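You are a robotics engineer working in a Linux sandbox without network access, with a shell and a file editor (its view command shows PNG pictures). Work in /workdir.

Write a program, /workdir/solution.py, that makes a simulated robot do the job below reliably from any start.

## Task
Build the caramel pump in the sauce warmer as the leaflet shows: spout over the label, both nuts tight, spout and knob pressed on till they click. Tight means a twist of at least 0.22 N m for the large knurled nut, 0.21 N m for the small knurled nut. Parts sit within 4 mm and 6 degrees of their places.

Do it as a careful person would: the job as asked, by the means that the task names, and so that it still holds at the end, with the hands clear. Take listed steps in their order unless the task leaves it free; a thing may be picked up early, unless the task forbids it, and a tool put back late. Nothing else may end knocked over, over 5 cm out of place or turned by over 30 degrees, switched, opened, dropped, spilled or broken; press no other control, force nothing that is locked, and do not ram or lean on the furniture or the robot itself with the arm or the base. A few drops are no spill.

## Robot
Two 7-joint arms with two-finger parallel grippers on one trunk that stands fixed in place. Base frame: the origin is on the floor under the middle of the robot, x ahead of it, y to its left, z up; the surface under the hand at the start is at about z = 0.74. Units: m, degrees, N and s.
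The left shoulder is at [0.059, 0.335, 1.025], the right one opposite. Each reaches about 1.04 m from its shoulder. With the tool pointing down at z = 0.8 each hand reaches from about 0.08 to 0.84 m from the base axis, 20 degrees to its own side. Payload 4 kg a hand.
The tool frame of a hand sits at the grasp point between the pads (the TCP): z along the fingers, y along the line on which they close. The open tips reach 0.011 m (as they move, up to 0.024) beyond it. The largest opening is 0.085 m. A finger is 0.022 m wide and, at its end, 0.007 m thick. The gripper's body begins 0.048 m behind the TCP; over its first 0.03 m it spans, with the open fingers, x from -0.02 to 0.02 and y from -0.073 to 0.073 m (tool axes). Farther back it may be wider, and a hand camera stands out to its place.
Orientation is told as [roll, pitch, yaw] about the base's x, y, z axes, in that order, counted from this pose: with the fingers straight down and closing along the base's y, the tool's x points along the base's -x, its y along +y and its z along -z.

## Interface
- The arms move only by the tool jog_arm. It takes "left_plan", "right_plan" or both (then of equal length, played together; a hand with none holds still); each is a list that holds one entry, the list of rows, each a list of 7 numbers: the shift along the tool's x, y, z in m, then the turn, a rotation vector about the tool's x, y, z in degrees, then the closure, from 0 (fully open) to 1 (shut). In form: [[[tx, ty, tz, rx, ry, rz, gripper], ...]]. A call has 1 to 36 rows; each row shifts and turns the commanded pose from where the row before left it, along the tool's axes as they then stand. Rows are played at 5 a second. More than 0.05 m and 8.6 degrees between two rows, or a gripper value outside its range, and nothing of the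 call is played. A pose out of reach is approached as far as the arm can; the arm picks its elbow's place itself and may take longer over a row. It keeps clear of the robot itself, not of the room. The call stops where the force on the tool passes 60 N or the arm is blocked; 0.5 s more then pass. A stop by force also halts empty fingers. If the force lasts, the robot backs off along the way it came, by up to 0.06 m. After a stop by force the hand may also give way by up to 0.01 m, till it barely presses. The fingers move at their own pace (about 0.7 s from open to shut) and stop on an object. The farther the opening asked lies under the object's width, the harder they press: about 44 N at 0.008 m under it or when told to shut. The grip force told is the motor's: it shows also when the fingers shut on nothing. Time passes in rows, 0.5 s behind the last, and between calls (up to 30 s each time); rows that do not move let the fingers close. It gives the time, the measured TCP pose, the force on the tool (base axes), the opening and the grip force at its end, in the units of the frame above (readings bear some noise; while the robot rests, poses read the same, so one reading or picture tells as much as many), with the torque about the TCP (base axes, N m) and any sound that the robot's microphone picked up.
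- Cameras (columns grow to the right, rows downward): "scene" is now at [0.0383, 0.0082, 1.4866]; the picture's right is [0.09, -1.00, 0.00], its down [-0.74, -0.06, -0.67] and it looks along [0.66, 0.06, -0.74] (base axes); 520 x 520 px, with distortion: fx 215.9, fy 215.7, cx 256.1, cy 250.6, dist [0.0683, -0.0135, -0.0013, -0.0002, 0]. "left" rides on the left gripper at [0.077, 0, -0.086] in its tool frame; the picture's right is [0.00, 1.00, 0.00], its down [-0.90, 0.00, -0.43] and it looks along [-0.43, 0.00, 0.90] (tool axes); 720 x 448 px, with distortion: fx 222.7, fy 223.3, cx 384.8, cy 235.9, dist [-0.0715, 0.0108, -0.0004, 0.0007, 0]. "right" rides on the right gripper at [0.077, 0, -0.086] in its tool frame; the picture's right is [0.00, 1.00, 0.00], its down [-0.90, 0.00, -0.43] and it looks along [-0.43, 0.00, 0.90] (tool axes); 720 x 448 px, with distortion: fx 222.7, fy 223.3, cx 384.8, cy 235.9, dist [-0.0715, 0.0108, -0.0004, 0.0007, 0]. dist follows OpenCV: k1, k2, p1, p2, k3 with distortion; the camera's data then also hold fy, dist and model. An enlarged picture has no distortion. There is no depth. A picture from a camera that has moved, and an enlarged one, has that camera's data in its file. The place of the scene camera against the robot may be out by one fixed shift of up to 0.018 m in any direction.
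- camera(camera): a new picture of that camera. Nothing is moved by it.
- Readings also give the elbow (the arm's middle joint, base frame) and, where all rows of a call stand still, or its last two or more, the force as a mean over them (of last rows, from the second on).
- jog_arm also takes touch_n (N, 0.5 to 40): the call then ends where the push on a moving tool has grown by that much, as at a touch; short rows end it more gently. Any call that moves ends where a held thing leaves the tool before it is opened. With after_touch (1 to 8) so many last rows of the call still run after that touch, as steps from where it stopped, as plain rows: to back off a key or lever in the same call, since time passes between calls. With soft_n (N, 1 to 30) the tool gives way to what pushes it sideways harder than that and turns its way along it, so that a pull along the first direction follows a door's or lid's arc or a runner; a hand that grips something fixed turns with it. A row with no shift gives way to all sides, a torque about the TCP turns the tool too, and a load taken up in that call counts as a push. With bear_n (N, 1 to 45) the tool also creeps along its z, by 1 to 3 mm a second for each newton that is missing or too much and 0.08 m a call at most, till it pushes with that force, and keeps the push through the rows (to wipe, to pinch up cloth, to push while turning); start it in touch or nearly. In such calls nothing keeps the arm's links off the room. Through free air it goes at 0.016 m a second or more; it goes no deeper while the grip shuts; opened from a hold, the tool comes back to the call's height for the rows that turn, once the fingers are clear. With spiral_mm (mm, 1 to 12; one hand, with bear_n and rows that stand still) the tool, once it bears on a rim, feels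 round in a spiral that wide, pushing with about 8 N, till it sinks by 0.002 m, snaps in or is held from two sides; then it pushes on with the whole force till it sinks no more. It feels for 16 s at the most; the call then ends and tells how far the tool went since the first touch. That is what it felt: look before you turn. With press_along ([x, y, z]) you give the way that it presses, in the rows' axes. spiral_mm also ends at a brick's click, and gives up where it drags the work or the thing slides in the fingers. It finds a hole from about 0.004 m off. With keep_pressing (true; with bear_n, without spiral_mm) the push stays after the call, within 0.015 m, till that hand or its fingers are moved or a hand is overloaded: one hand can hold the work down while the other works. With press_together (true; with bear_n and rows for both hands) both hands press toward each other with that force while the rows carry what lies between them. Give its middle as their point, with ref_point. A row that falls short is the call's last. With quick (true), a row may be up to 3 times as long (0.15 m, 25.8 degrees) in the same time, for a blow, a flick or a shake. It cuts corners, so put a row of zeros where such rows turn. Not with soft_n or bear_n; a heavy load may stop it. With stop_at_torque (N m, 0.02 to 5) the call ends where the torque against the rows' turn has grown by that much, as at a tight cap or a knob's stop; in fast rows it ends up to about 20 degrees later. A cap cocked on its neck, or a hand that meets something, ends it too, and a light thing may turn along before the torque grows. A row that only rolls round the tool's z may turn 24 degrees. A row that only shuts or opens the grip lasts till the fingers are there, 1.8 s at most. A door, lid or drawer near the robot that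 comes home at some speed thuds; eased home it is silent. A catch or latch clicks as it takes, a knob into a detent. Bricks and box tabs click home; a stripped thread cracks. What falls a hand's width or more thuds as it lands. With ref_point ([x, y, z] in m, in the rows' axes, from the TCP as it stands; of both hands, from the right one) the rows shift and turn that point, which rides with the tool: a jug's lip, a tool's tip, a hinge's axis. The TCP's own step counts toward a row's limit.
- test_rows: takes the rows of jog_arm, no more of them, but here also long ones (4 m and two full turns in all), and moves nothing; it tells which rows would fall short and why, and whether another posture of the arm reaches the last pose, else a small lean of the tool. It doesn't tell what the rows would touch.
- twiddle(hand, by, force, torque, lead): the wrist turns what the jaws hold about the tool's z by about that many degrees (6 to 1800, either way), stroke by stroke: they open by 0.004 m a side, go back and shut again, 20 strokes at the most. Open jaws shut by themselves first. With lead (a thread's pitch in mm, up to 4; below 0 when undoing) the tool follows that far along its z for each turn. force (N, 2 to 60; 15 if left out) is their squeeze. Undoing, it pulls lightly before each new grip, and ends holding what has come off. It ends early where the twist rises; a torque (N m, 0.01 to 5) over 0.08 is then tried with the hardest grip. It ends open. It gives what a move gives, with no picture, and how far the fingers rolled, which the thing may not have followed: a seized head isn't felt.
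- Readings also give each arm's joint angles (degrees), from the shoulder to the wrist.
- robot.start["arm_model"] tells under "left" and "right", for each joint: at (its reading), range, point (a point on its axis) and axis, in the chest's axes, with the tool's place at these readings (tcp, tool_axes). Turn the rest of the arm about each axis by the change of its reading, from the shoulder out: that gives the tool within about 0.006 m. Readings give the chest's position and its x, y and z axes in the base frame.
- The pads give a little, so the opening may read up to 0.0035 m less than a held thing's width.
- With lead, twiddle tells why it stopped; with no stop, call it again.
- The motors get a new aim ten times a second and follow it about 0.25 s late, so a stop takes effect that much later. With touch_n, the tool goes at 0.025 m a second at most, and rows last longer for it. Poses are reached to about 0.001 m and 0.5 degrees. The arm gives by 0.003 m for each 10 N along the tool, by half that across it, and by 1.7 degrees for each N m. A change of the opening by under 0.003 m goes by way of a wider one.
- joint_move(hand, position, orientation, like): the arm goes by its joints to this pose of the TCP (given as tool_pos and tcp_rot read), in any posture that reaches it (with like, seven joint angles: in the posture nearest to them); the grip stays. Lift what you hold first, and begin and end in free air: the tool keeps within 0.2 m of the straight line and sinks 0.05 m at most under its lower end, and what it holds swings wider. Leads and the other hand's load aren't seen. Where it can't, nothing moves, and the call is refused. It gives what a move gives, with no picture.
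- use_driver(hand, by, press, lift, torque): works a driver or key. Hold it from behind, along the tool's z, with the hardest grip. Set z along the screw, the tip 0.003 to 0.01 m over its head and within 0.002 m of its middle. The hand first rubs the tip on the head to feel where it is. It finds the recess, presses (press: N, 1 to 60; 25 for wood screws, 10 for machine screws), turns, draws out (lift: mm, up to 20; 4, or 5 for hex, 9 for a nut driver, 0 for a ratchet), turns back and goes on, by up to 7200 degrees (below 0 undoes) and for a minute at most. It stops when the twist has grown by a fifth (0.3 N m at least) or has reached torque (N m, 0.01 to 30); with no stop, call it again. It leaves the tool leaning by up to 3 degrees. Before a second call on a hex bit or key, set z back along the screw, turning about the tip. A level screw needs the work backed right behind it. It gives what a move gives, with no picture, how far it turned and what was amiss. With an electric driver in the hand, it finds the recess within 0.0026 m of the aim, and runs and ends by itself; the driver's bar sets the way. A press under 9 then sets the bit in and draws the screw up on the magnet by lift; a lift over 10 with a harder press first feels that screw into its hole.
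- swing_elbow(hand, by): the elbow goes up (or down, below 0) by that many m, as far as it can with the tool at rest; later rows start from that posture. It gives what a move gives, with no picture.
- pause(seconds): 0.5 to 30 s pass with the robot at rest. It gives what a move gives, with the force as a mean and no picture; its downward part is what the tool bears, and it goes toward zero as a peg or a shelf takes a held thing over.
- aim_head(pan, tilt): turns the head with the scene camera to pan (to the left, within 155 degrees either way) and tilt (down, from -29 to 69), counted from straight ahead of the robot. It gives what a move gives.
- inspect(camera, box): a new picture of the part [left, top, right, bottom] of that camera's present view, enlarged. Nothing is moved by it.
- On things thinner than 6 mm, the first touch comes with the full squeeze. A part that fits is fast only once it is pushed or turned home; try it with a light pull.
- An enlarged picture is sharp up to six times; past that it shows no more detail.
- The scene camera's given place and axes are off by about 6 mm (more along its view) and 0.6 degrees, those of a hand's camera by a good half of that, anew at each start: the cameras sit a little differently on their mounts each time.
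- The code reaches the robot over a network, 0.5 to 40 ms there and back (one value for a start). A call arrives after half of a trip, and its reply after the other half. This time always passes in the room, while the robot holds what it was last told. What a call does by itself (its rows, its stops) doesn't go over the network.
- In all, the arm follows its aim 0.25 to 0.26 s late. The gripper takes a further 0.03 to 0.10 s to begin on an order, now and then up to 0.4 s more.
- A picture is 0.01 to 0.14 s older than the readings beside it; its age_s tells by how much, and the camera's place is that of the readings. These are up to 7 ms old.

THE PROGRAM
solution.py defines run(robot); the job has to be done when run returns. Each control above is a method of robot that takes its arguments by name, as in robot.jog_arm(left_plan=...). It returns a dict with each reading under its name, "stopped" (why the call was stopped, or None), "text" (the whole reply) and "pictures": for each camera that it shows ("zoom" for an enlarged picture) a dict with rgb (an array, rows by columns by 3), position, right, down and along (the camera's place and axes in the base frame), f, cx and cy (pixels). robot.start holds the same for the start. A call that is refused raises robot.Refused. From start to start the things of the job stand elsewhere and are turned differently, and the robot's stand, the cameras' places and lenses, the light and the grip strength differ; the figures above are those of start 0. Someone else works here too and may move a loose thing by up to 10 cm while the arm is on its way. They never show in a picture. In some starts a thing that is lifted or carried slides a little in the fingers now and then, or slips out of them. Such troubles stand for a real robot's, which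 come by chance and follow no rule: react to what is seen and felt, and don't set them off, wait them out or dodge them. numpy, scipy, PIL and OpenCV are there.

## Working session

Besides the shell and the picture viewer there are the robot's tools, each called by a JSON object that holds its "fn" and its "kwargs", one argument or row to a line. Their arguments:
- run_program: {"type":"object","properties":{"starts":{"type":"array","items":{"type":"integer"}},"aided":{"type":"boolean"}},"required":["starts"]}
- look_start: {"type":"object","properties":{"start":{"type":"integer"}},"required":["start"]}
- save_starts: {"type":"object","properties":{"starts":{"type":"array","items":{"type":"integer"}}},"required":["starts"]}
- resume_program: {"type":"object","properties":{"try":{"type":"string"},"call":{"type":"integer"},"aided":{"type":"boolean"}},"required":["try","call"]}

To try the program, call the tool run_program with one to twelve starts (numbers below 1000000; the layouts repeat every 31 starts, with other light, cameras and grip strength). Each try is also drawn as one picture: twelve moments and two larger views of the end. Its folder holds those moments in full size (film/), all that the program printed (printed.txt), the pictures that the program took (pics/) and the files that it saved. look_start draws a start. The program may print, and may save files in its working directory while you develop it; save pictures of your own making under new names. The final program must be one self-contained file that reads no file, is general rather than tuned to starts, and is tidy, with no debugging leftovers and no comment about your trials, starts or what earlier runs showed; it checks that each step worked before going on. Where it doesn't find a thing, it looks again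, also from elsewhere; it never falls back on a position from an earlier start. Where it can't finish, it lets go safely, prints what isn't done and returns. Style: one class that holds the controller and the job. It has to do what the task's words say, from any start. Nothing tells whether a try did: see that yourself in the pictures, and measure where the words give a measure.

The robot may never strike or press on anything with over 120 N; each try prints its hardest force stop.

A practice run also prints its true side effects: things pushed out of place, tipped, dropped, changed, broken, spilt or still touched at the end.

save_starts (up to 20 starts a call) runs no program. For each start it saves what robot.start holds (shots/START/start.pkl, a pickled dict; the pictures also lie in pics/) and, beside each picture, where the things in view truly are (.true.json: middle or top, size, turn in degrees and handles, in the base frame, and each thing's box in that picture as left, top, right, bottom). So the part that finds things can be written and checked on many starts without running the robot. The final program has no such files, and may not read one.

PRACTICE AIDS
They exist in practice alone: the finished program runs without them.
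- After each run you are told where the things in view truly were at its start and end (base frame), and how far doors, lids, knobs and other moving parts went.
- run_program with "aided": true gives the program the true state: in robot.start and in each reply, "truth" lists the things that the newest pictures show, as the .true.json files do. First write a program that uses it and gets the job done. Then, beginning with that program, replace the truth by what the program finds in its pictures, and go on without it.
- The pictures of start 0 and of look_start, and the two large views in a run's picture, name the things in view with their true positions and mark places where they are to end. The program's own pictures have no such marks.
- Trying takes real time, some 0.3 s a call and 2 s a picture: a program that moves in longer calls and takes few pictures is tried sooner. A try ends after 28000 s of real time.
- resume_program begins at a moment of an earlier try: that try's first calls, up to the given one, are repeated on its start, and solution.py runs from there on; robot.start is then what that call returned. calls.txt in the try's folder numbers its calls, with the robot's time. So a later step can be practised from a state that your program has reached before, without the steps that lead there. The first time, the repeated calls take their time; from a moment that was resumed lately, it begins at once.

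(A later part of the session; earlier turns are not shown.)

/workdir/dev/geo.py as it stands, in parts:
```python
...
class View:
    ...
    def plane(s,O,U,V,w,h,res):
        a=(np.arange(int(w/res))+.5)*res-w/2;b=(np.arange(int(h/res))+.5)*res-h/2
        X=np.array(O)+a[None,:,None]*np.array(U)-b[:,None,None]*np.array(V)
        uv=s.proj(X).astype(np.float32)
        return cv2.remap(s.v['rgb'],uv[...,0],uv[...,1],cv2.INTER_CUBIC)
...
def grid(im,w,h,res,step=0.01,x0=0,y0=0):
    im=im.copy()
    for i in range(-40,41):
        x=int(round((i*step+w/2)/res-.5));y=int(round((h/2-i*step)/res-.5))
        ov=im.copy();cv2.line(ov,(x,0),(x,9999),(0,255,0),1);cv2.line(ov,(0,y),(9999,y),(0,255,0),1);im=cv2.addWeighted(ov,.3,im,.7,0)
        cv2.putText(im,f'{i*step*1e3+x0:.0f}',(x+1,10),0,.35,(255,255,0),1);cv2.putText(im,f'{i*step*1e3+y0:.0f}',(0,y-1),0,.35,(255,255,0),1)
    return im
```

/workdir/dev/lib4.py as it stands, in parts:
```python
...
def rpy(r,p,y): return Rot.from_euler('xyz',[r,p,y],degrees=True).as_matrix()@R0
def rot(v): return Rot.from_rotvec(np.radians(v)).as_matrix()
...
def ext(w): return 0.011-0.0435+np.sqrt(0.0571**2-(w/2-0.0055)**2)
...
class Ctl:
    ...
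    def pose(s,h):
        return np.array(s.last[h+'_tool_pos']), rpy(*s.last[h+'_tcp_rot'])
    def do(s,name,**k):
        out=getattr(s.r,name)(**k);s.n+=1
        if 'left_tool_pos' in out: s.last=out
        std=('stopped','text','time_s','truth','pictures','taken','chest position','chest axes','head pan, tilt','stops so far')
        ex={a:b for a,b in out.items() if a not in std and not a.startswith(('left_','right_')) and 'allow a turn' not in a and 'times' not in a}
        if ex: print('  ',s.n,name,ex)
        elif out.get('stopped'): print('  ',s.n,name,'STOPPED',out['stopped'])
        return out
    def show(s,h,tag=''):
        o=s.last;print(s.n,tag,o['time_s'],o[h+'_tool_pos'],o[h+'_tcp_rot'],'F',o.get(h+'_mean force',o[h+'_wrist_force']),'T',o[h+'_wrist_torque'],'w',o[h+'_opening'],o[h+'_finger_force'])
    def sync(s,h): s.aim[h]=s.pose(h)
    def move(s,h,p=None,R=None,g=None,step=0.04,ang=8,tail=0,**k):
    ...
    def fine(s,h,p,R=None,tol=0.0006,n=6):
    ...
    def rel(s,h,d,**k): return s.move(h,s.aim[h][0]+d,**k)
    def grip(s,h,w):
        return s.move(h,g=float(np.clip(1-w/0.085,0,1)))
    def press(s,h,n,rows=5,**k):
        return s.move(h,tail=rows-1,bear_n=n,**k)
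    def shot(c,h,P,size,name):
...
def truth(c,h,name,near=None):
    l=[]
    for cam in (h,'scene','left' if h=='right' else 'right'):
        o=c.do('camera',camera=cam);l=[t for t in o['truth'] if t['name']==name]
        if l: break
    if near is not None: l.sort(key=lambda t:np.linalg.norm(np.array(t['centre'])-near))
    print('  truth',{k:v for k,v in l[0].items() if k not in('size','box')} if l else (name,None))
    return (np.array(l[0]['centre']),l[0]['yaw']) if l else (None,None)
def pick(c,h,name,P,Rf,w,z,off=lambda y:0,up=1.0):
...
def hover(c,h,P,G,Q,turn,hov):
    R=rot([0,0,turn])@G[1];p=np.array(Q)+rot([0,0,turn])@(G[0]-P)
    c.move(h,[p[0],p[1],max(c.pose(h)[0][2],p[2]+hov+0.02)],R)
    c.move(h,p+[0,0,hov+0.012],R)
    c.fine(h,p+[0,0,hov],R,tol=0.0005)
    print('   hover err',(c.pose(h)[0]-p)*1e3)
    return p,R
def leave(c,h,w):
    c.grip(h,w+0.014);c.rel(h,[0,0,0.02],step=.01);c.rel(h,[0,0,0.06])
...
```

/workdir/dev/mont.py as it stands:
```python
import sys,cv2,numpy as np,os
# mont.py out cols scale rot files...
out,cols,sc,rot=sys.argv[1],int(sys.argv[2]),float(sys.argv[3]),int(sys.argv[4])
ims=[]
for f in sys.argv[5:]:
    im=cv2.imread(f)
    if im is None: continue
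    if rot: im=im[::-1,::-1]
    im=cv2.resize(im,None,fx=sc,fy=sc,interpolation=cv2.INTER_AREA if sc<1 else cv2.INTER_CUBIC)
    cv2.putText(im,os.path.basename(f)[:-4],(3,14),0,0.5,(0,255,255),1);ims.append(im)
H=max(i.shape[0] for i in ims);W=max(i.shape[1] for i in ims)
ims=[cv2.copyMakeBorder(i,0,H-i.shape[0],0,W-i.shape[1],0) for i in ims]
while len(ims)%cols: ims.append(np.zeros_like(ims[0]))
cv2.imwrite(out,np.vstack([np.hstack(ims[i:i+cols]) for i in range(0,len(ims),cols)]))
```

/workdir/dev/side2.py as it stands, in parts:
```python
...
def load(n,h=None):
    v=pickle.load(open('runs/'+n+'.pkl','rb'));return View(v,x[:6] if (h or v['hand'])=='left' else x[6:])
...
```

```bash
cd /workdir; cat runs/015*/log.txt | grep -v '^left_\|^right_\|^chest\|^head'; tail -1 runs/015_start0/calls.txt
```

```text
  truth {'name': 'pump plunger', 'centre': [0.638, 0.04, 0.885], 'yaw': 129.0, 'tilt': 0, 'foot_top_z': [0.841, 0.929]}
  truth {'name': 'pump cover', 'centre': [0.564, 0.218, 0.745], 'yaw': -97.0, 'tilt': 0, 'foot_top_z': [0.74, 0.75]}
18 pump cover closed 198.6 [0.5523, 0.2186, 0.7617] [0.2, -0.2, 173.1] F [0.11, -0.2, 0.14] T [0.01, -0.05, -0.01] w 0.0556 43.6
   hover err [-1.5141  0.3303 90.4   ]
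34 cover 218.0 [0.5984, 0.0393, 0.8727] [0.1, 0.3, 179.9] F [0.02, 0.98, 1.27] T [0.05, -0.25, 0.05] w 0.0556 43.4
[0.0859 0.1303 5.    ]
   35 jog_arm {'the left tool went since the first touch': [0.003, -0.0043, -0.0004]}
35 cover 234.7 [0.6015, 0.0351, 0.8723] [-0.4, 0.5, 179.9] F [-0.88, 1.19, 7.49] T [0.22, -0.02, 0.0] w 0.0556 43.4
[ 3.1859 -4.0697  4.6   ]
  truth {'name': 'pump cover', 'centre': [0.613, 0.039, 0.852], 'yaw': -89.0, 'tilt': 0, 'foot_top_z': [0.847, 0.857]}
  truth {'name': 'small knurled nut', 'centre': [0.661, -0.106, 0.749], 'yaw': -123.0, 'tilt': 0, 'foot_top_z': [0.74, 0.758]}
53 small knurled nut closed 255.2 [0.6608, -0.1068, 0.7681] [-0.1, -0.4, -90.0] F [0.04, 0.03, -0.25] T [0.0, 0.03, -0.01] w 0.0302 44.8
   hover err [-0.3  0.2  2.2]
63 nut 265.4 [0.5733, 0.0392, 0.8922] [0.0, -0.5, -90.2] F [-0.39, -0.84, 2.73] T [-0.05, -0.07, -0.01] w 0.0297 44.4
[-0.5  0.  -4.9]
  truth {'name': 'small knurled nut', 'centre': [0.573, 0.04, 0.873], 'yaw': -124.0, 'tilt': 0, 'foot_top_z': [0.864, 0.882]}
   66 twiddle {'fingers rolled': 940.0, 'strokes': 6}
66 tw 330.0 [0.5734, 0.0403, 0.8884] [0.4, 0.4, 50.3] F [-0.02, -0.07, -0.35] T [-0.01, -0.01, -0.01] w 0.0447 0.0
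  truth {'name': 'small knurled nut', 'centre': [0.574, 0.04, 0.867], 'yaw': 14.0, 'tilt': 0, 'foot_top_z': [0.858, 0.876]}
  truth {'name': 'pump body', 'centre': [0.61, 0.04, 0.812], 'yaw': -91.0, 'tilt': 0, 'foot_top_z': [0.756, 0.869]}
time_s: 330.0
fingers rolled: 940.0
strokes: 6
  truth {'name': 'large knurled nut', 'centre': [0.859, -0.206, 0.749], 'yaw': -64.0, 'tilt': 0, 'foot_top_z': [0.74, 0.758]}
   79 jog_arm {'stopped in row 1 (right hand)': 'the held thing left the tool; the commanded pose is now the measured one'}
79 large closed 354.7 [0.8573, -0.2059, 0.7787] [26.7, 0.1, -90.3] F [-2.57, 0.28, 10.13] T [-0.03, 0.01, 0.0] w 0.0 34.9
  truth {'name': 'large knurled nut', 'centre': [0.889, -0.204, 0.749], 'yaw': -54.0, 'tilt': 0, 'foot_top_z': [0.74, 0.758]}
   89 jog_arm {'right hand out of reach, approached as far as the arm can': 'row 3 (row 3: joint 4 at its end (1 is at the shoulder); short by 0.038 m and 0.0 degrees)'}
   short right [-137.6     -0.5     66.644] [ 0.0998 -0.2001 -0.1002]
   90 jog_arm {'right hand out of reach, approached as far as the arm can': 'row 1 (row 1: joint 4 at its end (1 is at the shoulder); short by 0.037 m and 0.0 degrees)'}
   short right [-134.5     -1.7    137.044] [ 0.1997 -0.4002 -0.1007]
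   91 jog_arm {'right hand out of reach, approached as far as the arm can': 'row 2 (row 2: joint 4 at its end (1 is at the shoulder); short by 0.007 m and 0.0 degrees)'}
   short right [-132.1     -1.6    156.444] [ 0.1995 -0.6002 -0.101 ]
   92 jog_arm {'right hand out of reach, approached as far as the arm can': 'row 1 (row 1: joint 4 at its end (1 is at the shoulder); short by 0.018 m and 0.0 degrees)'}
   short right [-127.8     -1.8    149.244] [ 0.1991 -1.0002 -0.1017]
   93 jog_arm {'right hand out of reach, approached as far as the arm can': 'row 1 (row 1: joint 4 at its end (1 is at the shoulder); short by 0.028 m and 1.0 degrees)'}
   short right [-124.1     -2.     141.544] [ 0.2989 -1.2003 -0.1031]
   94 jog_arm {'right hand out of reach, approached as far as the arm can': 'row 1 (row 1: joint 4 at its end (1 is at the shoulder); short by 0.029 m and 1.0 degrees)'}
   short right [-119.9     -2.2    134.044] [ 0.1986 -1.6002 -0.1028]
   95 jog_arm {'right hand out of reach, approached as far as the arm can': 'row 1 (row 1: joint 4 at its end (1 is at the shoulder); short by 0.034 m and 1.0 degrees)'}
   short right [-118.4     -2.1    129.844] [ 0.1985 -1.7002 -0.103 ]
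   96 jog_arm {'right hand out of reach, approached as far as the arm can': 'row 1 (row 1: joint 4 at its end (1 is at the shoulder); short by 0.032 m and 1.0 degrees)'}
   short right [-115.7     -2.6    126.444] [ 0.2982 -2.0003 -0.1052]
   97 jog_arm {'right hand out of reach, approached as far as the arm can': 'row 1 (row 1: joint 4 at its end (1 is at the shoulder); short by 0.03 m and 1.0 degrees)'}
   short right [-114.3     -2.6    123.244] [ 0.2981 -2.1003 -0.1055]
98 large knurled nut closed 380.0 [0.7747, -0.2066, 0.8912] [2.1, 0.3, -90.1] F [0.0, 0.1, -0.18] T [0.04, -0.01, -0.02] w 0.0 35.5
   99 jog_arm {'right hand out of reach, approached as far as the arm can': 'row 1 (row 1: joint 4 at its end (1 is at the shoulder); short by 0.031 m and 0.0 degrees)'}
   short right [-113.6   -2.5  -63. ] [-0.0003 -0.2    -0.001 ]
108 nut 394.3 [0.5258, 0.0379, 1.0251] [2.2, 0.3, -90.1] F [0.2, 0.09, -0.22] T [0.02, -0.01, 0.0] w 0.0 35.7
[  2.1   0.5 -56.1]
  truth {'name': 'large knurled nut', 'centre': [0.889, -0.204, 0.749], 'yaw': -54.0, 'tilt': 0, 'foot_top_z': [0.74, 0.758]}
  truth {'name': 'pump plunger', 'centre': [0.637, 0.039, 0.885], 'yaw': 126.0, 'tilt': 0, 'foot_top_z': [0.841, 0.929]}
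264 394.4 s inspect
```

```bash
cd /workdir; sed -n 16,48p runs/015*/log.txt; grep -n twiddle runs/015_start0/calls.txt; python dev/mont.py v/a.png 2 0.8 0 runs/015_start0/{a_cover,s_cover,h_snut,a_snut}.png
```

```text
  truth {'name': 'small knurled nut', 'centre': [0.573, 0.04, 0.873], 'yaw': -124.0, 'tilt': 0, 'foot_top_z': [0.864, 0.882]}
   66 twiddle {'fingers rolled': 940.0, 'strokes': 6}
66 tw 330.0 [0.5734, 0.0403, 0.8884] [0.4, 0.4, 50.3] F [-0.02, -0.07, -0.35] T [-0.01, -0.01, -0.01] w 0.0447 0.0
  truth {'name': 'small knurled nut', 'centre': [0.574, 0.04, 0.867], 'yaw': 14.0, 'tilt': 0, 'foot_top_z': [0.858, 0.876]}
  truth {'name': 'pump body', 'centre': [0.61, 0.04, 0.812], 'yaw': -91.0, 'tilt': 0, 'foot_top_z': [0.756, 0.869]}
time_s: 330.0
left_tool_pos: [0.4471, 0.3493, 1.0435]
left_tcp_rot: [0.0, 0.0, 179.5]
left_wrist_force: [0.4, -1.3, 0.3]
left_mean force: [-0.1, 0.09, -0.2]
left_wrist_torque: [0.0, -0.01, 0.04]
left_opening: 0.0698
left_finger_force: 0.0
left_joint angles: [-2.5, 11.6, 0.6, 94.0, -0.1, 74.4, 3.6]
left_elbow: [0.1446, 0.3402, 1.4371]
right_tool_pos: [0.5734, 0.0403, 0.8884]
right_tcp_rot: [0.4, 0.4, 50.3]
right_wrist_force: [0.8, 0.2, -0.3]
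right_mean force: [-0.02, -0.07, -0.35]
right_wrist_torque: [-0.01, -0.01, -0.01]
right_opening: 0.0447
right_finger_force: 0.0
right_joint angles: [45.6, 53.4, 25.7, 54.0, -21.2, 77.0, -154.2]
right_elbow: [0.3023, -0.0933, 1.2738]
chest position: [0.0001, -0.0001, 1.025]
chest axes: [[1.0, 0.0, 0.0], [0.0, 1.0, 0.0], [0.0, 0.0, 1.0]]
head pan, tilt: [5.0, 48.2]
fingers rolled: 940.0
strokes: 6
  truth {'name': 'large knurled nut', 'centre': [0.859, -0.206, 0.749], 'yaw': -64.0, 'tilt': 0, 'foot_top_z': [0.74, 0.758]}
   79 jog_arm {'stopped in row 1 (right hand)': 'the held thing left the tool; the commanded pose is now the measured one'}
79 large closed 354.7 [0.8573, -0.2059, 0.7787] [26.7, 0.1, -90.3] F [-2.57, 0.28, 10.13] T [-0.03, 0.01, 0.0] w 0.0 34.9
  truth {'name': 'large knurled nut', 'centre': [0.889, -0.204, 0.749], 'yaw': -54.0, 'tilt': 0, 'foot_top_z': [0.74, 0.758]}
219:219 330.0 s twiddle
```

View /workdir/v/a.png

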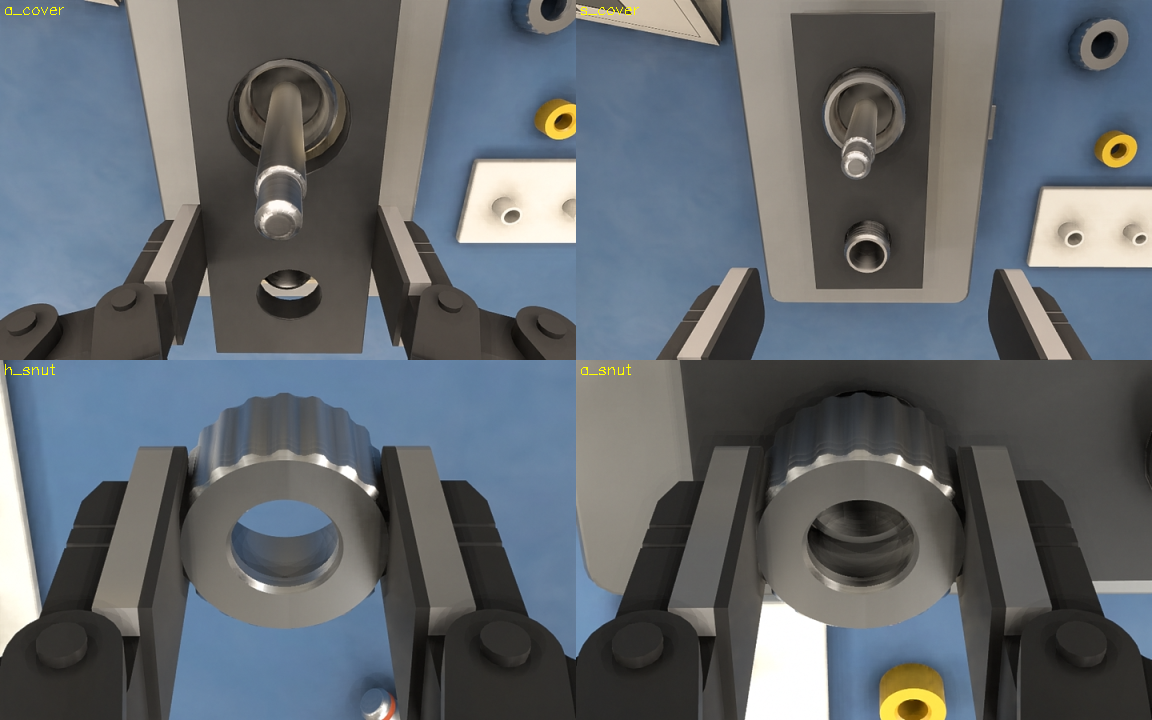

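```bash
cd /workdir; cat > dev/t2.py <<'EOF'
def run(robot):
    c=Ctl(robot);h='right';R=rpy(0,0,-90)
    for i in range(3):
        o=c.do('twiddle',hand=h,by=1800,lead=2.5,torque=0.3);c.show(h,'tw');print(o['stopped']);truth(c,h,'small knurled nut');truth(c,h,'pump body')
        if o['stopped']: break
    print(o['text'])
    c.sync(h);c.g[h]=1-c.last[h+'_opening']/0.085
    c.rel(h,[0,0,0.06]);c.move(h,[0.55,-0.15,0.97])
    c.do('joint_move',hand=h,position=[0.62,-0.25,0.95],orientation=[0,0,-90],like=[4,44,-18,68,13,70,68]);c.sync(h)
    Rt=rot([0,-25,0])@rpy(0,0,180)
    c.move(h,R=rpy(0,0,-170))
    c.move(h,[0.8,-0.2,0.9],Rt)
    P,y=truth(c,h,'large knurled nut')
    p=P+[0,0,0.0055]-Rt[:,2]*(ext(0.042)-0.008)
    c.move(h,p+[0,0,0.04],g=0.25);c.fine(h,p);c.grip(h,0);c.show(h,'large closed');G=c.pose(h)
    c.shot(h,c.pose(h)[0]+Rt[:,2]*0.015,0.08,'t_lnut')
    c.rel(h,[0,0,0.03],step=.01);c.move(h,[0.72,-0.2,0.8]);c.fine(h,p+[-.15,0,0.001]);c.grip(h,0.06);c.rel(h,[0,0,0.05])
    c.move(h,[0.68,-0.2,0.9],rpy(0,0,-170))
    P,y,G=pick(c,h,'large knurled nut',P+[-.15,0,0],lambda y:R,0.042,0.7535,up=0.955)
    c.shot(h,c.pose(h)[0]+[0,0,-0.015],0.08,'h_lnut')
    p=BIG+Z*0.939+(G[0]-P);c.move(h,p+[0,0,0.002]);c.fine(h,p+[0,0,0.002]);c.shot(h,c.pose(h)[0]+[0,0,-0.015],0.1,'a_lnut')
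    c.press(h,5,rows=25);c.show(h,'nut');print((c.pose(h)[0]-p)*1e3);truth(c,h,'large knurled nut');truth(c,h,'pump plunger')
    c.shot(h,c.pose(h)[0]+[0,0,-0.015],0.1,'b_lnut')
EOF
cat dev/lib4.py dev/t2.py > solution.py
```

```text
(no output)
```

{"fn": "resume_program", "kwargs": {
  "try": "015_start0",
  "call": 219,
  "aided": true
}}

```text
start 0: the program ran to its end; ended at 319 s after 48 calls; force stops 0; side effects: cp large nut is still touched; picture: runs/016_start0/film.png
truly, at the start (base frame, m): sauce well middle [0.406, 0.068, 0.787], turned -169.0 degrees; pump body middle [0.546, 0.436, 0.796], turned -117.0 degrees; large valve ball middle [0.453, -0.092, 0.749], turned 60.0 degrees; small valve ball middle [0.747, -0.206, 0.746], turned -148.0 degrees; pump spring middle [0.391, -0.178, 0.767], turned -170.0 degrees; pump plunger middle [0.642, -0.25, 0.784], turned 129.0 degrees; pump cover middle [0.564, 0.218, 0.745], turned -97.0 degrees; portion collar middle [0.739, -0.046, 0.746], turned -73.0 degrees; portion collar middle [0.591, -0.137, 0.746], turned -7.0 degrees; large knurled nut middle [0.859, -0.206, 0.749], turned -64.0 degrees; small knurled nut middle [0.661, -0.106, 0.749], turned -123.0 degrees; pump spout middle [0.683, -0.363, 0.749], turned 128.0 degrees; brown pump knob middle [0.818, -0.102, 0.752], turned 34.0 degrees; drying board middle [0.525, -0.225, 0.753], turned -90.0 degrees
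truly, at the end (base frame, m): sauce well middle [0.609, 0.039, 0.799], turned -90.0 degrees; pump body middle [0.609, 0.04, 0.812], turned -89.0 degrees; pump plunger middle [0.638, 0.04, 0.885], turned 130.0 degrees; pump cover middle [0.61, 0.04, 0.852], turned -90.0 degrees; portion collar middle [0.739, -0.046, 0.746], turned -73.0 degrees; portion collar middle [0.591, -0.137, 0.746], turned -7.0 degrees; large knurled nut middle [0.637, 0.04, 0.873], turned -65.0 degrees; small knurled nut middle [0.771, -0.1, 0.755], turned -89.0 degrees; pump spout middle [0.683, -0.363, 0.749], turned 128.0 degrees; brown pump knob middle [0.818, -0.102, 0.752], turned 34.0 degrees; drying board middle [0.525, -0.225, 0.753], turned -90.0 degrees; leaflet middle [0.791, 0.328, 0.873], turned -100.0 degrees
```

```bash
cd /workdir; cat runs/016*/log.txt | grep -v '^left_\|^right_\|^chest\|^head'; tail -1 runs/016_start0/calls.txt;python dev/mont.py v/a.png 2 0.8 0 runs/016_start0/{t_lnut,h_lnut,a_lnut,b_lnut}.png
```

```text
   1 twiddle {'fingers rolled': 0.0, 'strokes': 0}
1 tw 266.7 [0.6591, -0.1052, 0.8779] [0.0, -0.2, -90.1] F [0.15, -0.06, 0.16] T [-0.02, -0.02, 0.02] w 0.0001 35.1
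the jaws are shut, and hold nothing
  truth {'name': 'small knurled nut', 'centre': [0.771, -0.1, 0.755], 'yaw': -89.0, 'tilt': 90, 'foot_top_z': [0.734, 0.776]}
  truth {'name': 'pump body', 'centre': [0.608, 0.039, 0.812], 'yaw': -90.0, 'tilt': 0, 'foot_top_z': [0.756, 0.869]}
time_s: 266.7
fingers rolled: 0.0
strokes: 0
stopped: the jaws are shut, and hold nothing
  truth {'name': 'large knurled nut', 'centre': [0.859, -0.206, 0.749], 'yaw': -64.0, 'tilt': 0, 'foot_top_z': [0.74, 0.758]}
16 large closed 283.9 [0.853, -0.2057, 0.7675] [0.1, 25.1, -180.0] F [-0.02, -0.11, 0.33] T [0.03, 0.04, 0.0] w 0.0431 43.3
  truth {'name': 'large knurled nut', 'centre': [0.708, -0.206, 0.749], 'yaw': -65.0, 'tilt': 0, 'foot_top_z': [0.74, 0.758]}
38 large knurled nut closed 307.5 [0.7079, -0.2067, 0.7674] [0.0, 0.2, -89.9] F [-0.17, -0.04, 0.16] T [0.0, -0.01, 0.03] w 0.0434 43.5
45 nut 318.7 [0.6372, 0.0392, 0.8919] [0.0, 0.1, -89.9] F [-0.09, -0.15, -1.15] T [0.03, 0.05, 0.02] w 0.0434 44.1
[ -0.7  -0.1 -65.5]
  truth {'name': 'large knurled nut', 'centre': [0.637, 0.04, 0.873], 'yaw': -65.0, 'tilt': 0, 'foot_top_z': [0.864, 0.882]}
  truth {'name': 'pump plunger', 'centre': [0.638, 0.04, 0.885], 'yaw': 130.0, 'tilt': 0, 'foot_top_z': [0.841, 0.929]}
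267 318.8 s inspect
```

View /workdir/v/a.png

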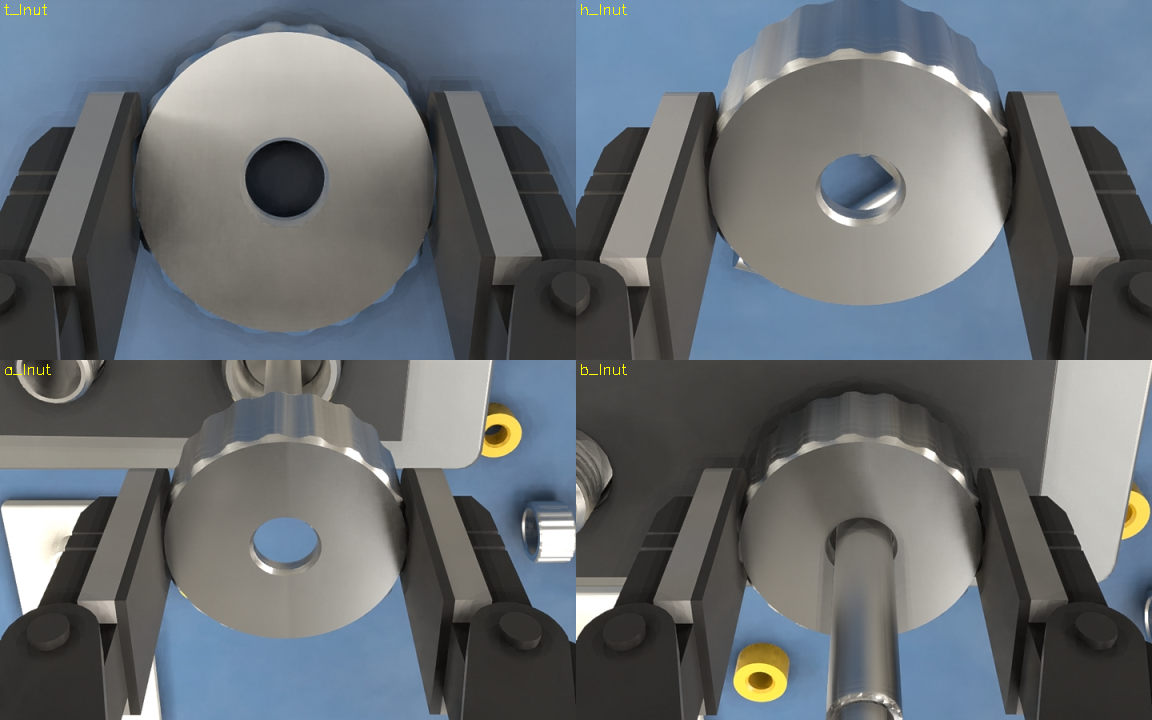

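```bash
cd /workdir; sed -n 196,222p runs/016_start0/calls.txt | tr '\n' ';'; echo; sed -n 196,222p runs/015_start0/calls.txt| tr '\n' ';'; ls runs/016_start0 runs/016_start0/film; cat runs/016_start0/printed.txt
```

```text
196 243.1 s camera;197 244.2 s jog_arm;198 245.1 s jog_arm;199 246.6 s jog_arm;200 247.6 s jog_arm;201 248.5 s jog_arm;202 249.4 s jog_arm;203 250.3 s jog_arm;204 251.2 s jog_arm;205 252.1 s jog_arm;206 253.2 s jog_arm;207 254.8 s jog_arm;208 254.8 s camera;209 254.8 s inspect;210 255.5 s jog_arm;211 256.3 s jog_arm;212 257.4 s jog_arm;213 258.3 s jog_arm;214 259.2 s jog_arm;215 260.1 s jog_arm;216 262.6 s jog_arm;217 262.6 s camera;218 262.7 s inspect;219 264.7 s twiddle;220 266.7 s twiddle;221 266.7 s camera;222 266.8 s camera;
196 243.3 s camera;197 245.2 s jog_arm;198 246.2 s jog_arm;199 247.7 s jog_arm;200 249.3 s jog_arm;201 250.4 s jog_arm;202 251.3 s jog_arm;203 252.2 s jog_arm;204 253.2 s jog_arm;205 254.1 s jog_arm;206 255.2 s jog_arm;207 256.7 s jog_arm;208 256.7 s camera;209 256.7 s inspect;210 258.3 s jog_arm;211 259.0 s jog_arm;212 260.1 s jog_arm;213 261.1 s jog_arm;214 262.0 s jog_arm;215 262.9 s jog_arm;216 265.4 s jog_arm;217 265.4 s camera;218 265.4 s inspect;219 330.0 s twiddle;220 330.0 s camera;221 330.0 s camera;222 331.1 s jog_arm;runs/016_start0:
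a_lnut.pkl
a_lnut.png
b_lnut.pkl
b_lnut.png
calls.txt
film
film.png
h_lnut.pkl
h_lnut.png
log.txt
pics
printed.txt
solution.py
t_lnut.pkl
t_lnut.png

runs/016_start0/film:
00_175s.png
01_185s.png
02_195s.png
03_206s.png
04_218s.png
05_234s.png
06_247s.png
07_260s.png
08_275s.png
09_290s.png
10_306s.png
11_319s.png
```

View /workdir/runs/016_start0/film.png

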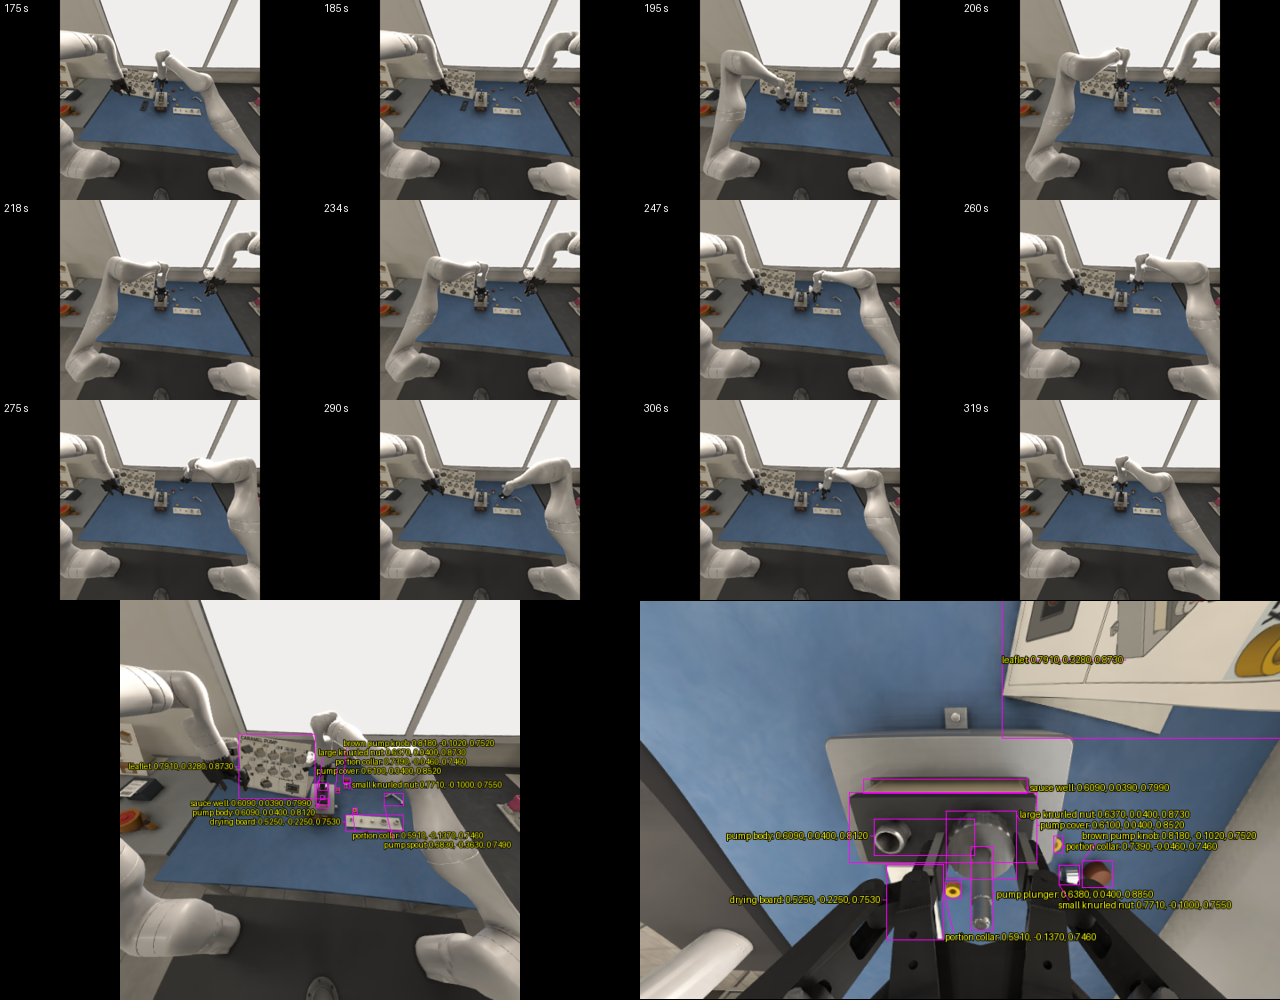

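```bash
cd /workdir
ls runs/009_start0/*.pkl runs/005_start0/*.pkl | xargs -n1 basename | tr '\n' ' '
cat > dev/sp.py <<'EOF'
import sys;sys.path.insert(0,'dev')
from geo import *
m=np.load('dev/mount0.npy');print(m)
ims=[]
for f in ('spout0','spout1'):
    z=pickle.load(open(f'runs/009_start0/{f}.pkl','rb'));print(z['hand'],z['position'],z['along'])
    v=View(z,m.reshape(2,-1)[0 if z['hand']=='left' else 1][:6])
    im=v.plane([0.68,-0.36,0.748],[1,0,0],[0,1,0],0.13,0.13,0.0002)
    ims.append(grid(im,0.13,0.13,0.0002,x0=680,y0=-360))
cv2.imwrite('v/a.png',np.hstack(ims)[:,:,::-1])
EOF
python dev/sp.py
```

```text
brown_pump_knob0.pkl brown_pump_knob1.pkl drying_board1.pkl large_knurled_nut0.pkl large_knurled_nut1.pkl large_valve_ball0.pkl large_valve_ball1.pkl leaf0a.pkl leaf0b.pkl leaf1a.pkl leaf1b.pkl leaf2a.pkl leaf2b.pkl portion_collar0.pkl portion_collar1.pkl portion_collar20.pkl portion_collar21.pkl pump_body0.pkl pump_body1.pkl pump_cover0.pkl pump_cover1.pkl pump_plunger0.pkl pump_plunger1.pkl pump_spout0.pkl pump_spout1.pkl pump_spring0.pkl pump_spring1.pkl sauce_well0.pkl sauce_well1.pkl small_knurled_nut0.pkl small_knurled_nut1.pkl small_valve_ball0.pkl small_valve_ball1.pkl warmer1.pkl body_a.pkl body_t0.pkl body_t1.pkl body_t2.pkl collar_0.pkl collar_1.pkl collar_2.pkl collar_own.pkl knob_0.pkl knob_1.pkl knob_2.pkl knob_own.pkl lnut_0.pkl lnut_1.pkl lnut_2.pkl lnut_own.pkl plunger_0.pkl plunger_1.pkl plunger_2.pkl plunger_own.pkl snut_0.pkl snut_1.pkl snut_2.pkl snut_own.pkl spout0.pkl spout1.pkl spring_0.pkl spring_1.pkl spring_2.pkl spring_own.pkl [ 1.11033835  0.51536279  2.15917263 -0.27525755 -0.0514264  -0.27009535
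  0.71032548  0.28574529 -1.33785174  0.05395088  0.06574516  0.06045873]
right [ 0.6704 -0.3453  0.9675] [ 0.2164 -0.3752 -0.9012]
right [ 0.7048 -0.3624  0.9691] [-0.4285 -0.001  -0.9035]
```

View /workdir/v/a.png

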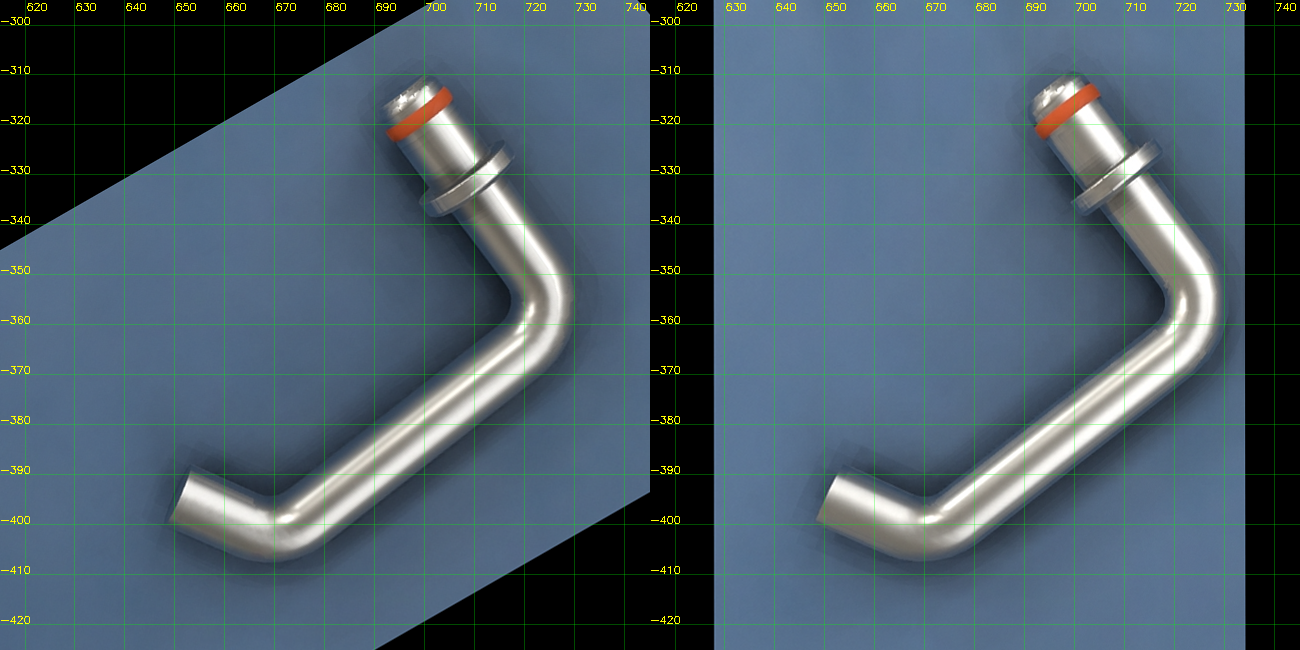

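```bash
cd /workdir; cat > dev/t2.py <<'EOF'
class Slip(Exception): pass
def held(c,h,tag):
    if c.last[h+'_opening']<0.004:
        print('SLIP',tag);c.do('pause',seconds=3)
        for cam in (h,'scene'):
            for t in c.do('camera',camera=cam)['truth']:
                if t['name']==tag: print(t)
        raise Slip
def inhand(c,h,name,P,G,off=0):
    held(c,h,name)
    Q,y=truth(c,h,name);p,R=c.pose(h)
    if Q is not None: print('   slid',G[1].T@(P+off-G[0])*1e3-R.T@(Q-p)*1e3)
def screw(c,h,name):
    for i in range(4):
        o=c.do('twiddle',hand=h,by=1800,lead=2.4,torque=0.3);c.show(h,'tw');truth(c,h,name);truth(c,h,'pump body')
        if o['stopped']: break
    c.sync(h);c.g[h]=1-c.last[h+'_opening']/0.085
    c.rel(h,[0,0,0.06],step=.01);c.move(h,[0.55,-0.15,0.99])
    c.do('joint_move',hand=h,position=[0.62,-0.25,0.95],orientation=[0,0,-90],like=[4,44,-18,68,13,70,68]);c.sync(h)
def run(robot):
    c=Ctl(robot)
    try: job(c)
    except Slip: pass
def job(c):
    h='left'
    c.do('joint_move',hand='right',position=[0.5,-0.3,1.05],orientation=[0,0,-90],like=[4,44,-18,68,13,70,68]);c.sync('right')
    c.do('joint_move',hand=h,position=[0.43,0.15,1.05],orientation=[0,0,90],like=[-8,20,-48,81,15,85,50]);c.sync(h)
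    P,y,G=pick(c,h,'sauce well',[0.406,0.068,0],lambda y:rpy(0,0,101 if y is None else y+270),0.056,0.82,up=0.95)
    p,R=hover(c,h,P,G,W+Z*0.799,180-(y+270),0.072);inhand(c,h,'sauce well',P,G)
    c.press(h,6,rows=28);c.show(h,'well');print((c.pose(h)[0]-p)*1e3);leave(c,h,0.056)
    c.move(h,[0.5,0.3,1.0],rpy(0,0,120))
    P,y,G=pick(c,h,'pump body',[0.546,0.436,0.796],lambda y:rpy(0,0,153 if y is None else y+270),0.034,0.844,off=lambda y:rot([0,0,y+90])@[0.028,0,0],up=1.0)
    c.move(h,[0.55,0.1,1.0])
    p,R=hover(c,h,P,G,BIG+[0,0,0.812],-(y+90),0.094);inhand(c,h,'pump body',P,G,-rot([0,0,y+90])@[0.028,0,0])
    c.press(h,8,rows=26);c.press(h,8,rows=10);c.show(h,'bear');print((c.pose(h)[0]-p)*1e3)
    if c.pose(h)[0][2]-p[2]>0.004: return
    leave(c,h,0.034);c.move(h,[0.45,0.3,1.05])
    h='right';R=rpy(0,0,-90)
    for n,w,z,Q,P in (('large valve ball',0.018,0.7495,BIG+Z*0.879,[0.453,-0.092,0]),('small valve ball',0.013,0.749,SM+Z*0.876,[0.747,-0.206,0])):
        P,y,G=pick(c,h,n,P,lambda y:R,w,z,up=0.93)
        hover(c,h,P,G,Q,0,0.0);inhand(c,h,n,P,G);c.grip(h,w+0.01);leave(c,h,w)
    P,y,G=pick(c,h,'pump spring',[0.391,-0.178,0],lambda y:R,0.024,0.788,up=0.95)
    p,_=hover(c,h,P,G,BIG+Z*0.8965,0,0.003);inhand(c,h,'pump spring',P,G)
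    c.rel(h,[0,0,-0.033],step=0.005,touch_n=4);c.show(h,'spring down')
    leave(c,h,0.024)
    P,y,G=pick(c,h,'pump plunger',[0.642,-0.25,0],lambda y:R,0.01,0.81,up=0.965)
    p,_=hover(c,h,P,G,BIG+Z*0.913,0,0.003);inhand(c,h,'pump plunger',P,G)
    c.press(h,4,rows=14);c.show(h,'plunger');print((c.pose(h)[0]-p)*1e3)
    c.grip(h,0.024);c.move(h,[0.638,0.04,0.96]);c.move(h,[0.58,-0.05,0.99]);c.move(h,[0.5,-0.3,1.05])
    h='left'
    P,y,G=pick(c,h,'pump cover',[0.564,0.218,0],lambda y:rpy(0,0,173 if y is None else y+270),0.056,0.7495,off=lambda y:rot([0,0,y+90])@[-0.012,0,0],up=0.98)
    p,R=hover(c,h,P,G,W+[-0.012,0,0.852],-(y+90),0.09);inhand(c,h,'pump cover',P,G,rot([0,0,y+90])@[0.012,0,0])
    c.move(h,p+[0,0,0.04],step=0.01);c.fine(h,p+[0,0,0.024],tol=0.0005)
    c.move(h,p+[0,0,0.014],step=0.003,touch_n=3);c.show(h,'cover');print((c.pose(h)[0]-p)*1e3)
    leave(c,h,0.056);truth(c,h,'pump cover')
    c.move(h,[0.45,0.35,1.05])
    h='right';R=rpy(0,0,-90)
    P,y,G=pick(c,h,'small knurled nut',[0.661,-0.106,0],lambda y:R,0.03,0.7525,up=0.93)
    p,_=hover(c,h,P,G,SM+Z*0.878,0,0.003);inhand(c,h,'small knurled nut',P,G)
    c.press(h,5,rows=10);c.show(h,'nut');print((c.pose(h)[0]-p)*1e3)
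    screw(c,h,'small knurled nut')
    Rt=rot([0,-25,0])@rpy(0,0,180)
    c.move(h,R=rpy(0,0,-170));c.move(h,[0.8,-0.2,0.9],Rt)
    P,y=truth(c,h,'large knurled nut')
    p=P+[0,0,0.0055]-Rt[:,2]*(ext(0.042)-0.008)
    c.move(h,p+[0,0,0.04],g=0.25);c.fine(h,p);c.grip(h,0);c.show(h,'large closed');G=c.pose(h)
    c.rel(h,[0,0,0.03],step=.01);c.move(h,[0.72,-0.2,0.8]);held(c,h,'large knurled nut');c.fine(h,[0.71,-0.2,p[2]+0.001]);c.grip(h,0.06);c.rel(h,[0,0,0.05])
    c.move(h,[0.68,-0.2,0.9],rpy(0,0,-170))
    P,y,G=pick(c,h,'large knurled nut',[0.71,-0.2,0],lambda y:R,0.042,0.7535,up=0.96)
    p=BIG+Z*0.939+(G[0]-P);c.move(h,p+[0,0,0.004]);c.fine(h,p+[0,0,0.002]);inhand(c,h,'large knurled nut',P,G)
    c.press(h,5,rows=28);c.show(h,'nut');print((c.pose(h)[0]-p)*1e3)
    screw(c,h,'large knurled nut')
    # spout
    c.move(h,[0.66,-0.36,0.95]);P,y=truth(c,h,'pump spout')
    def frame(P,y):
        T=rot([0,0,y-128]);return P*[1,1,0]+T@[0.728-0.683,-0.3575+0.363,0.7455],T@[np.cos(np.radians(218)),np.sin(np.radians(218)),0],T@[0.602*.9925,-0.799*.9925,-0.122]
    C,ex,ez=frame(P,y)
    R=rpy(0,0,y-128-142);p=C+ex*0.035+Z*(ext(0.0105)-0.0045)
    c.move(h,p+Z*0.1,R,g=0.65);c.move(h,p+Z*0.02);c.fine(h,p);c.grip(h,0);c.show(h,'spout')
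    c.move(h,p+Z*0.08);c.move(h,[0.38,-0.3,0.85],rpy(0,0,-170));c.move(h,[0.36,0.05,0.85],rpy(0,0,-180));held(c,h,'pump spout')
    c.move(h,[0.4,0.05,p[2]+0.02]);c.fine(h,[0.4,0.05,p[2]+0.001]);leave(c,h,0.011);c.move(h,[0.4,-0.35,1.0])
    h='left';c.move(h,[0.38,0.08,0.95]);P,y=truth(c,h,'pump spout');C,ex,ez=frame(P,y)
    R=rpy(0,0,y-128-142);p=C+ex*0.026+Z*(ext(0.0105)-0.0045)
    c.move(h,p+Z*0.1,R,g=0.65);c.move(h,p+Z*0.02);c.fine(h,p);c.shot(h,C,0.14,'g_spout');c.grip(h,0);c.show(h,'spout');G=c.pose(h)
    c.move(h,p+Z*0.05);c.shot(h,C+Z*0.05,0.14,'h_spout');c.move(h,[0.45,0.1,0.98])
    F=np.stack([ex,np.cross(ez,ex),ez],1);T=np.diag([-1.,-1,1])@F.T;R=T@G[1];p=SM+Z*(0.875+0.056)+T@(G[0]-C)
    c.move(h,p+[-0.03,0,0.04],R);c.move(h,p+Z*0.015);c.fine(h,p+Z*0.003);held(c,h,'pump spout');c.show(h,'hover');c.shot(h,SM+Z*0.88,0.1,'a_spout');truth(c,h,'pump spout')
    dn=[float(v) for v in R.T@-Z]
    for n in (4,8,14,20,30):
        c.press(h,n,rows=10,press_along=dn);c.show(h,f'press {n}');print((c.pose(h)[0]-p)*1e3)
        if 'click' in c.last['text']: break
    c.shot(h,SM+Z*0.88,0.1,'b_spout');c.grip(h,0.024);c.rel(h,[0,0.08,0]);truth(c,h,'pump spout');c.shot(h,SM+Z*0.88,0.1,'c_spout')
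    c.move(h,[0.5,0.25,1.02]);c.move(h,[0.45,0.35,1.05],rpy(0,0,180))
    h='right';R=rpy(0,0,-90);c.move(h,[0.5,-0.3,1.0],R)
    for P in ([0.591,-0.137,0.746],[0.739,-0.046,0.746]):
        if P[0]>.7: R=rot([0,-15,0])@rpy(0,0,-180);c.move(h,[0.58,-0.15,0.98],rpy(0,0,-170))
        P,y,G=pick(c,h,'portion collar',P,lambda y:R,0.024,0.7515 if P[0]>.7 else 0.7495,up=0.96)
        p=BIG+Z*0.935+(G[0]-P);c.move(h,p+[0,0,0.006]);c.fine(h,p+[0,0,0.002]);held(c,h,'portion collar')
        c.rel(h,[0,0,-0.016],step=0.003,touch_n=4);c.show(h,'collar');c.grip(h,0.04);c.move(h,p+Z*0.006);c.move(h,[0.6,-0.1,0.97]);truth(c,h,'portion collar',BIG+Z*.9)
    R=rot([0,-25,0])@rpy(0,0,-180)
    P,y,G=pick(c,h,'brown pump knob',[0.818,-0.102,0],lambda y:R,0.038,0.757,up=0.98)
    p=BIG+Z*0.941+(G[0]-P);c.move(h,p+[0,0,0.01]);c.fine(h,p+[0,0,0.002]);inhand(c,h,'brown pump knob',P,G)
    dn=[float(v) for v in R.T@-Z]
    for n in (4,8,14,20,30):
        c.press(h,n,rows=10,press_along=dn);c.show(h,f'press {n}');print((c.pose(h)[0]-p)*1e3);truth(c,h,'pump plunger')
        if 'click' in c.last['text']: break
    leave(c,h,0.038);truth(c,h,'brown pump knob');c.move(h,[0.5,-0.2,1.05])
EOF
cat dev/lib4.py dev/t2.py > solution.py
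```

```text
(no output)
```

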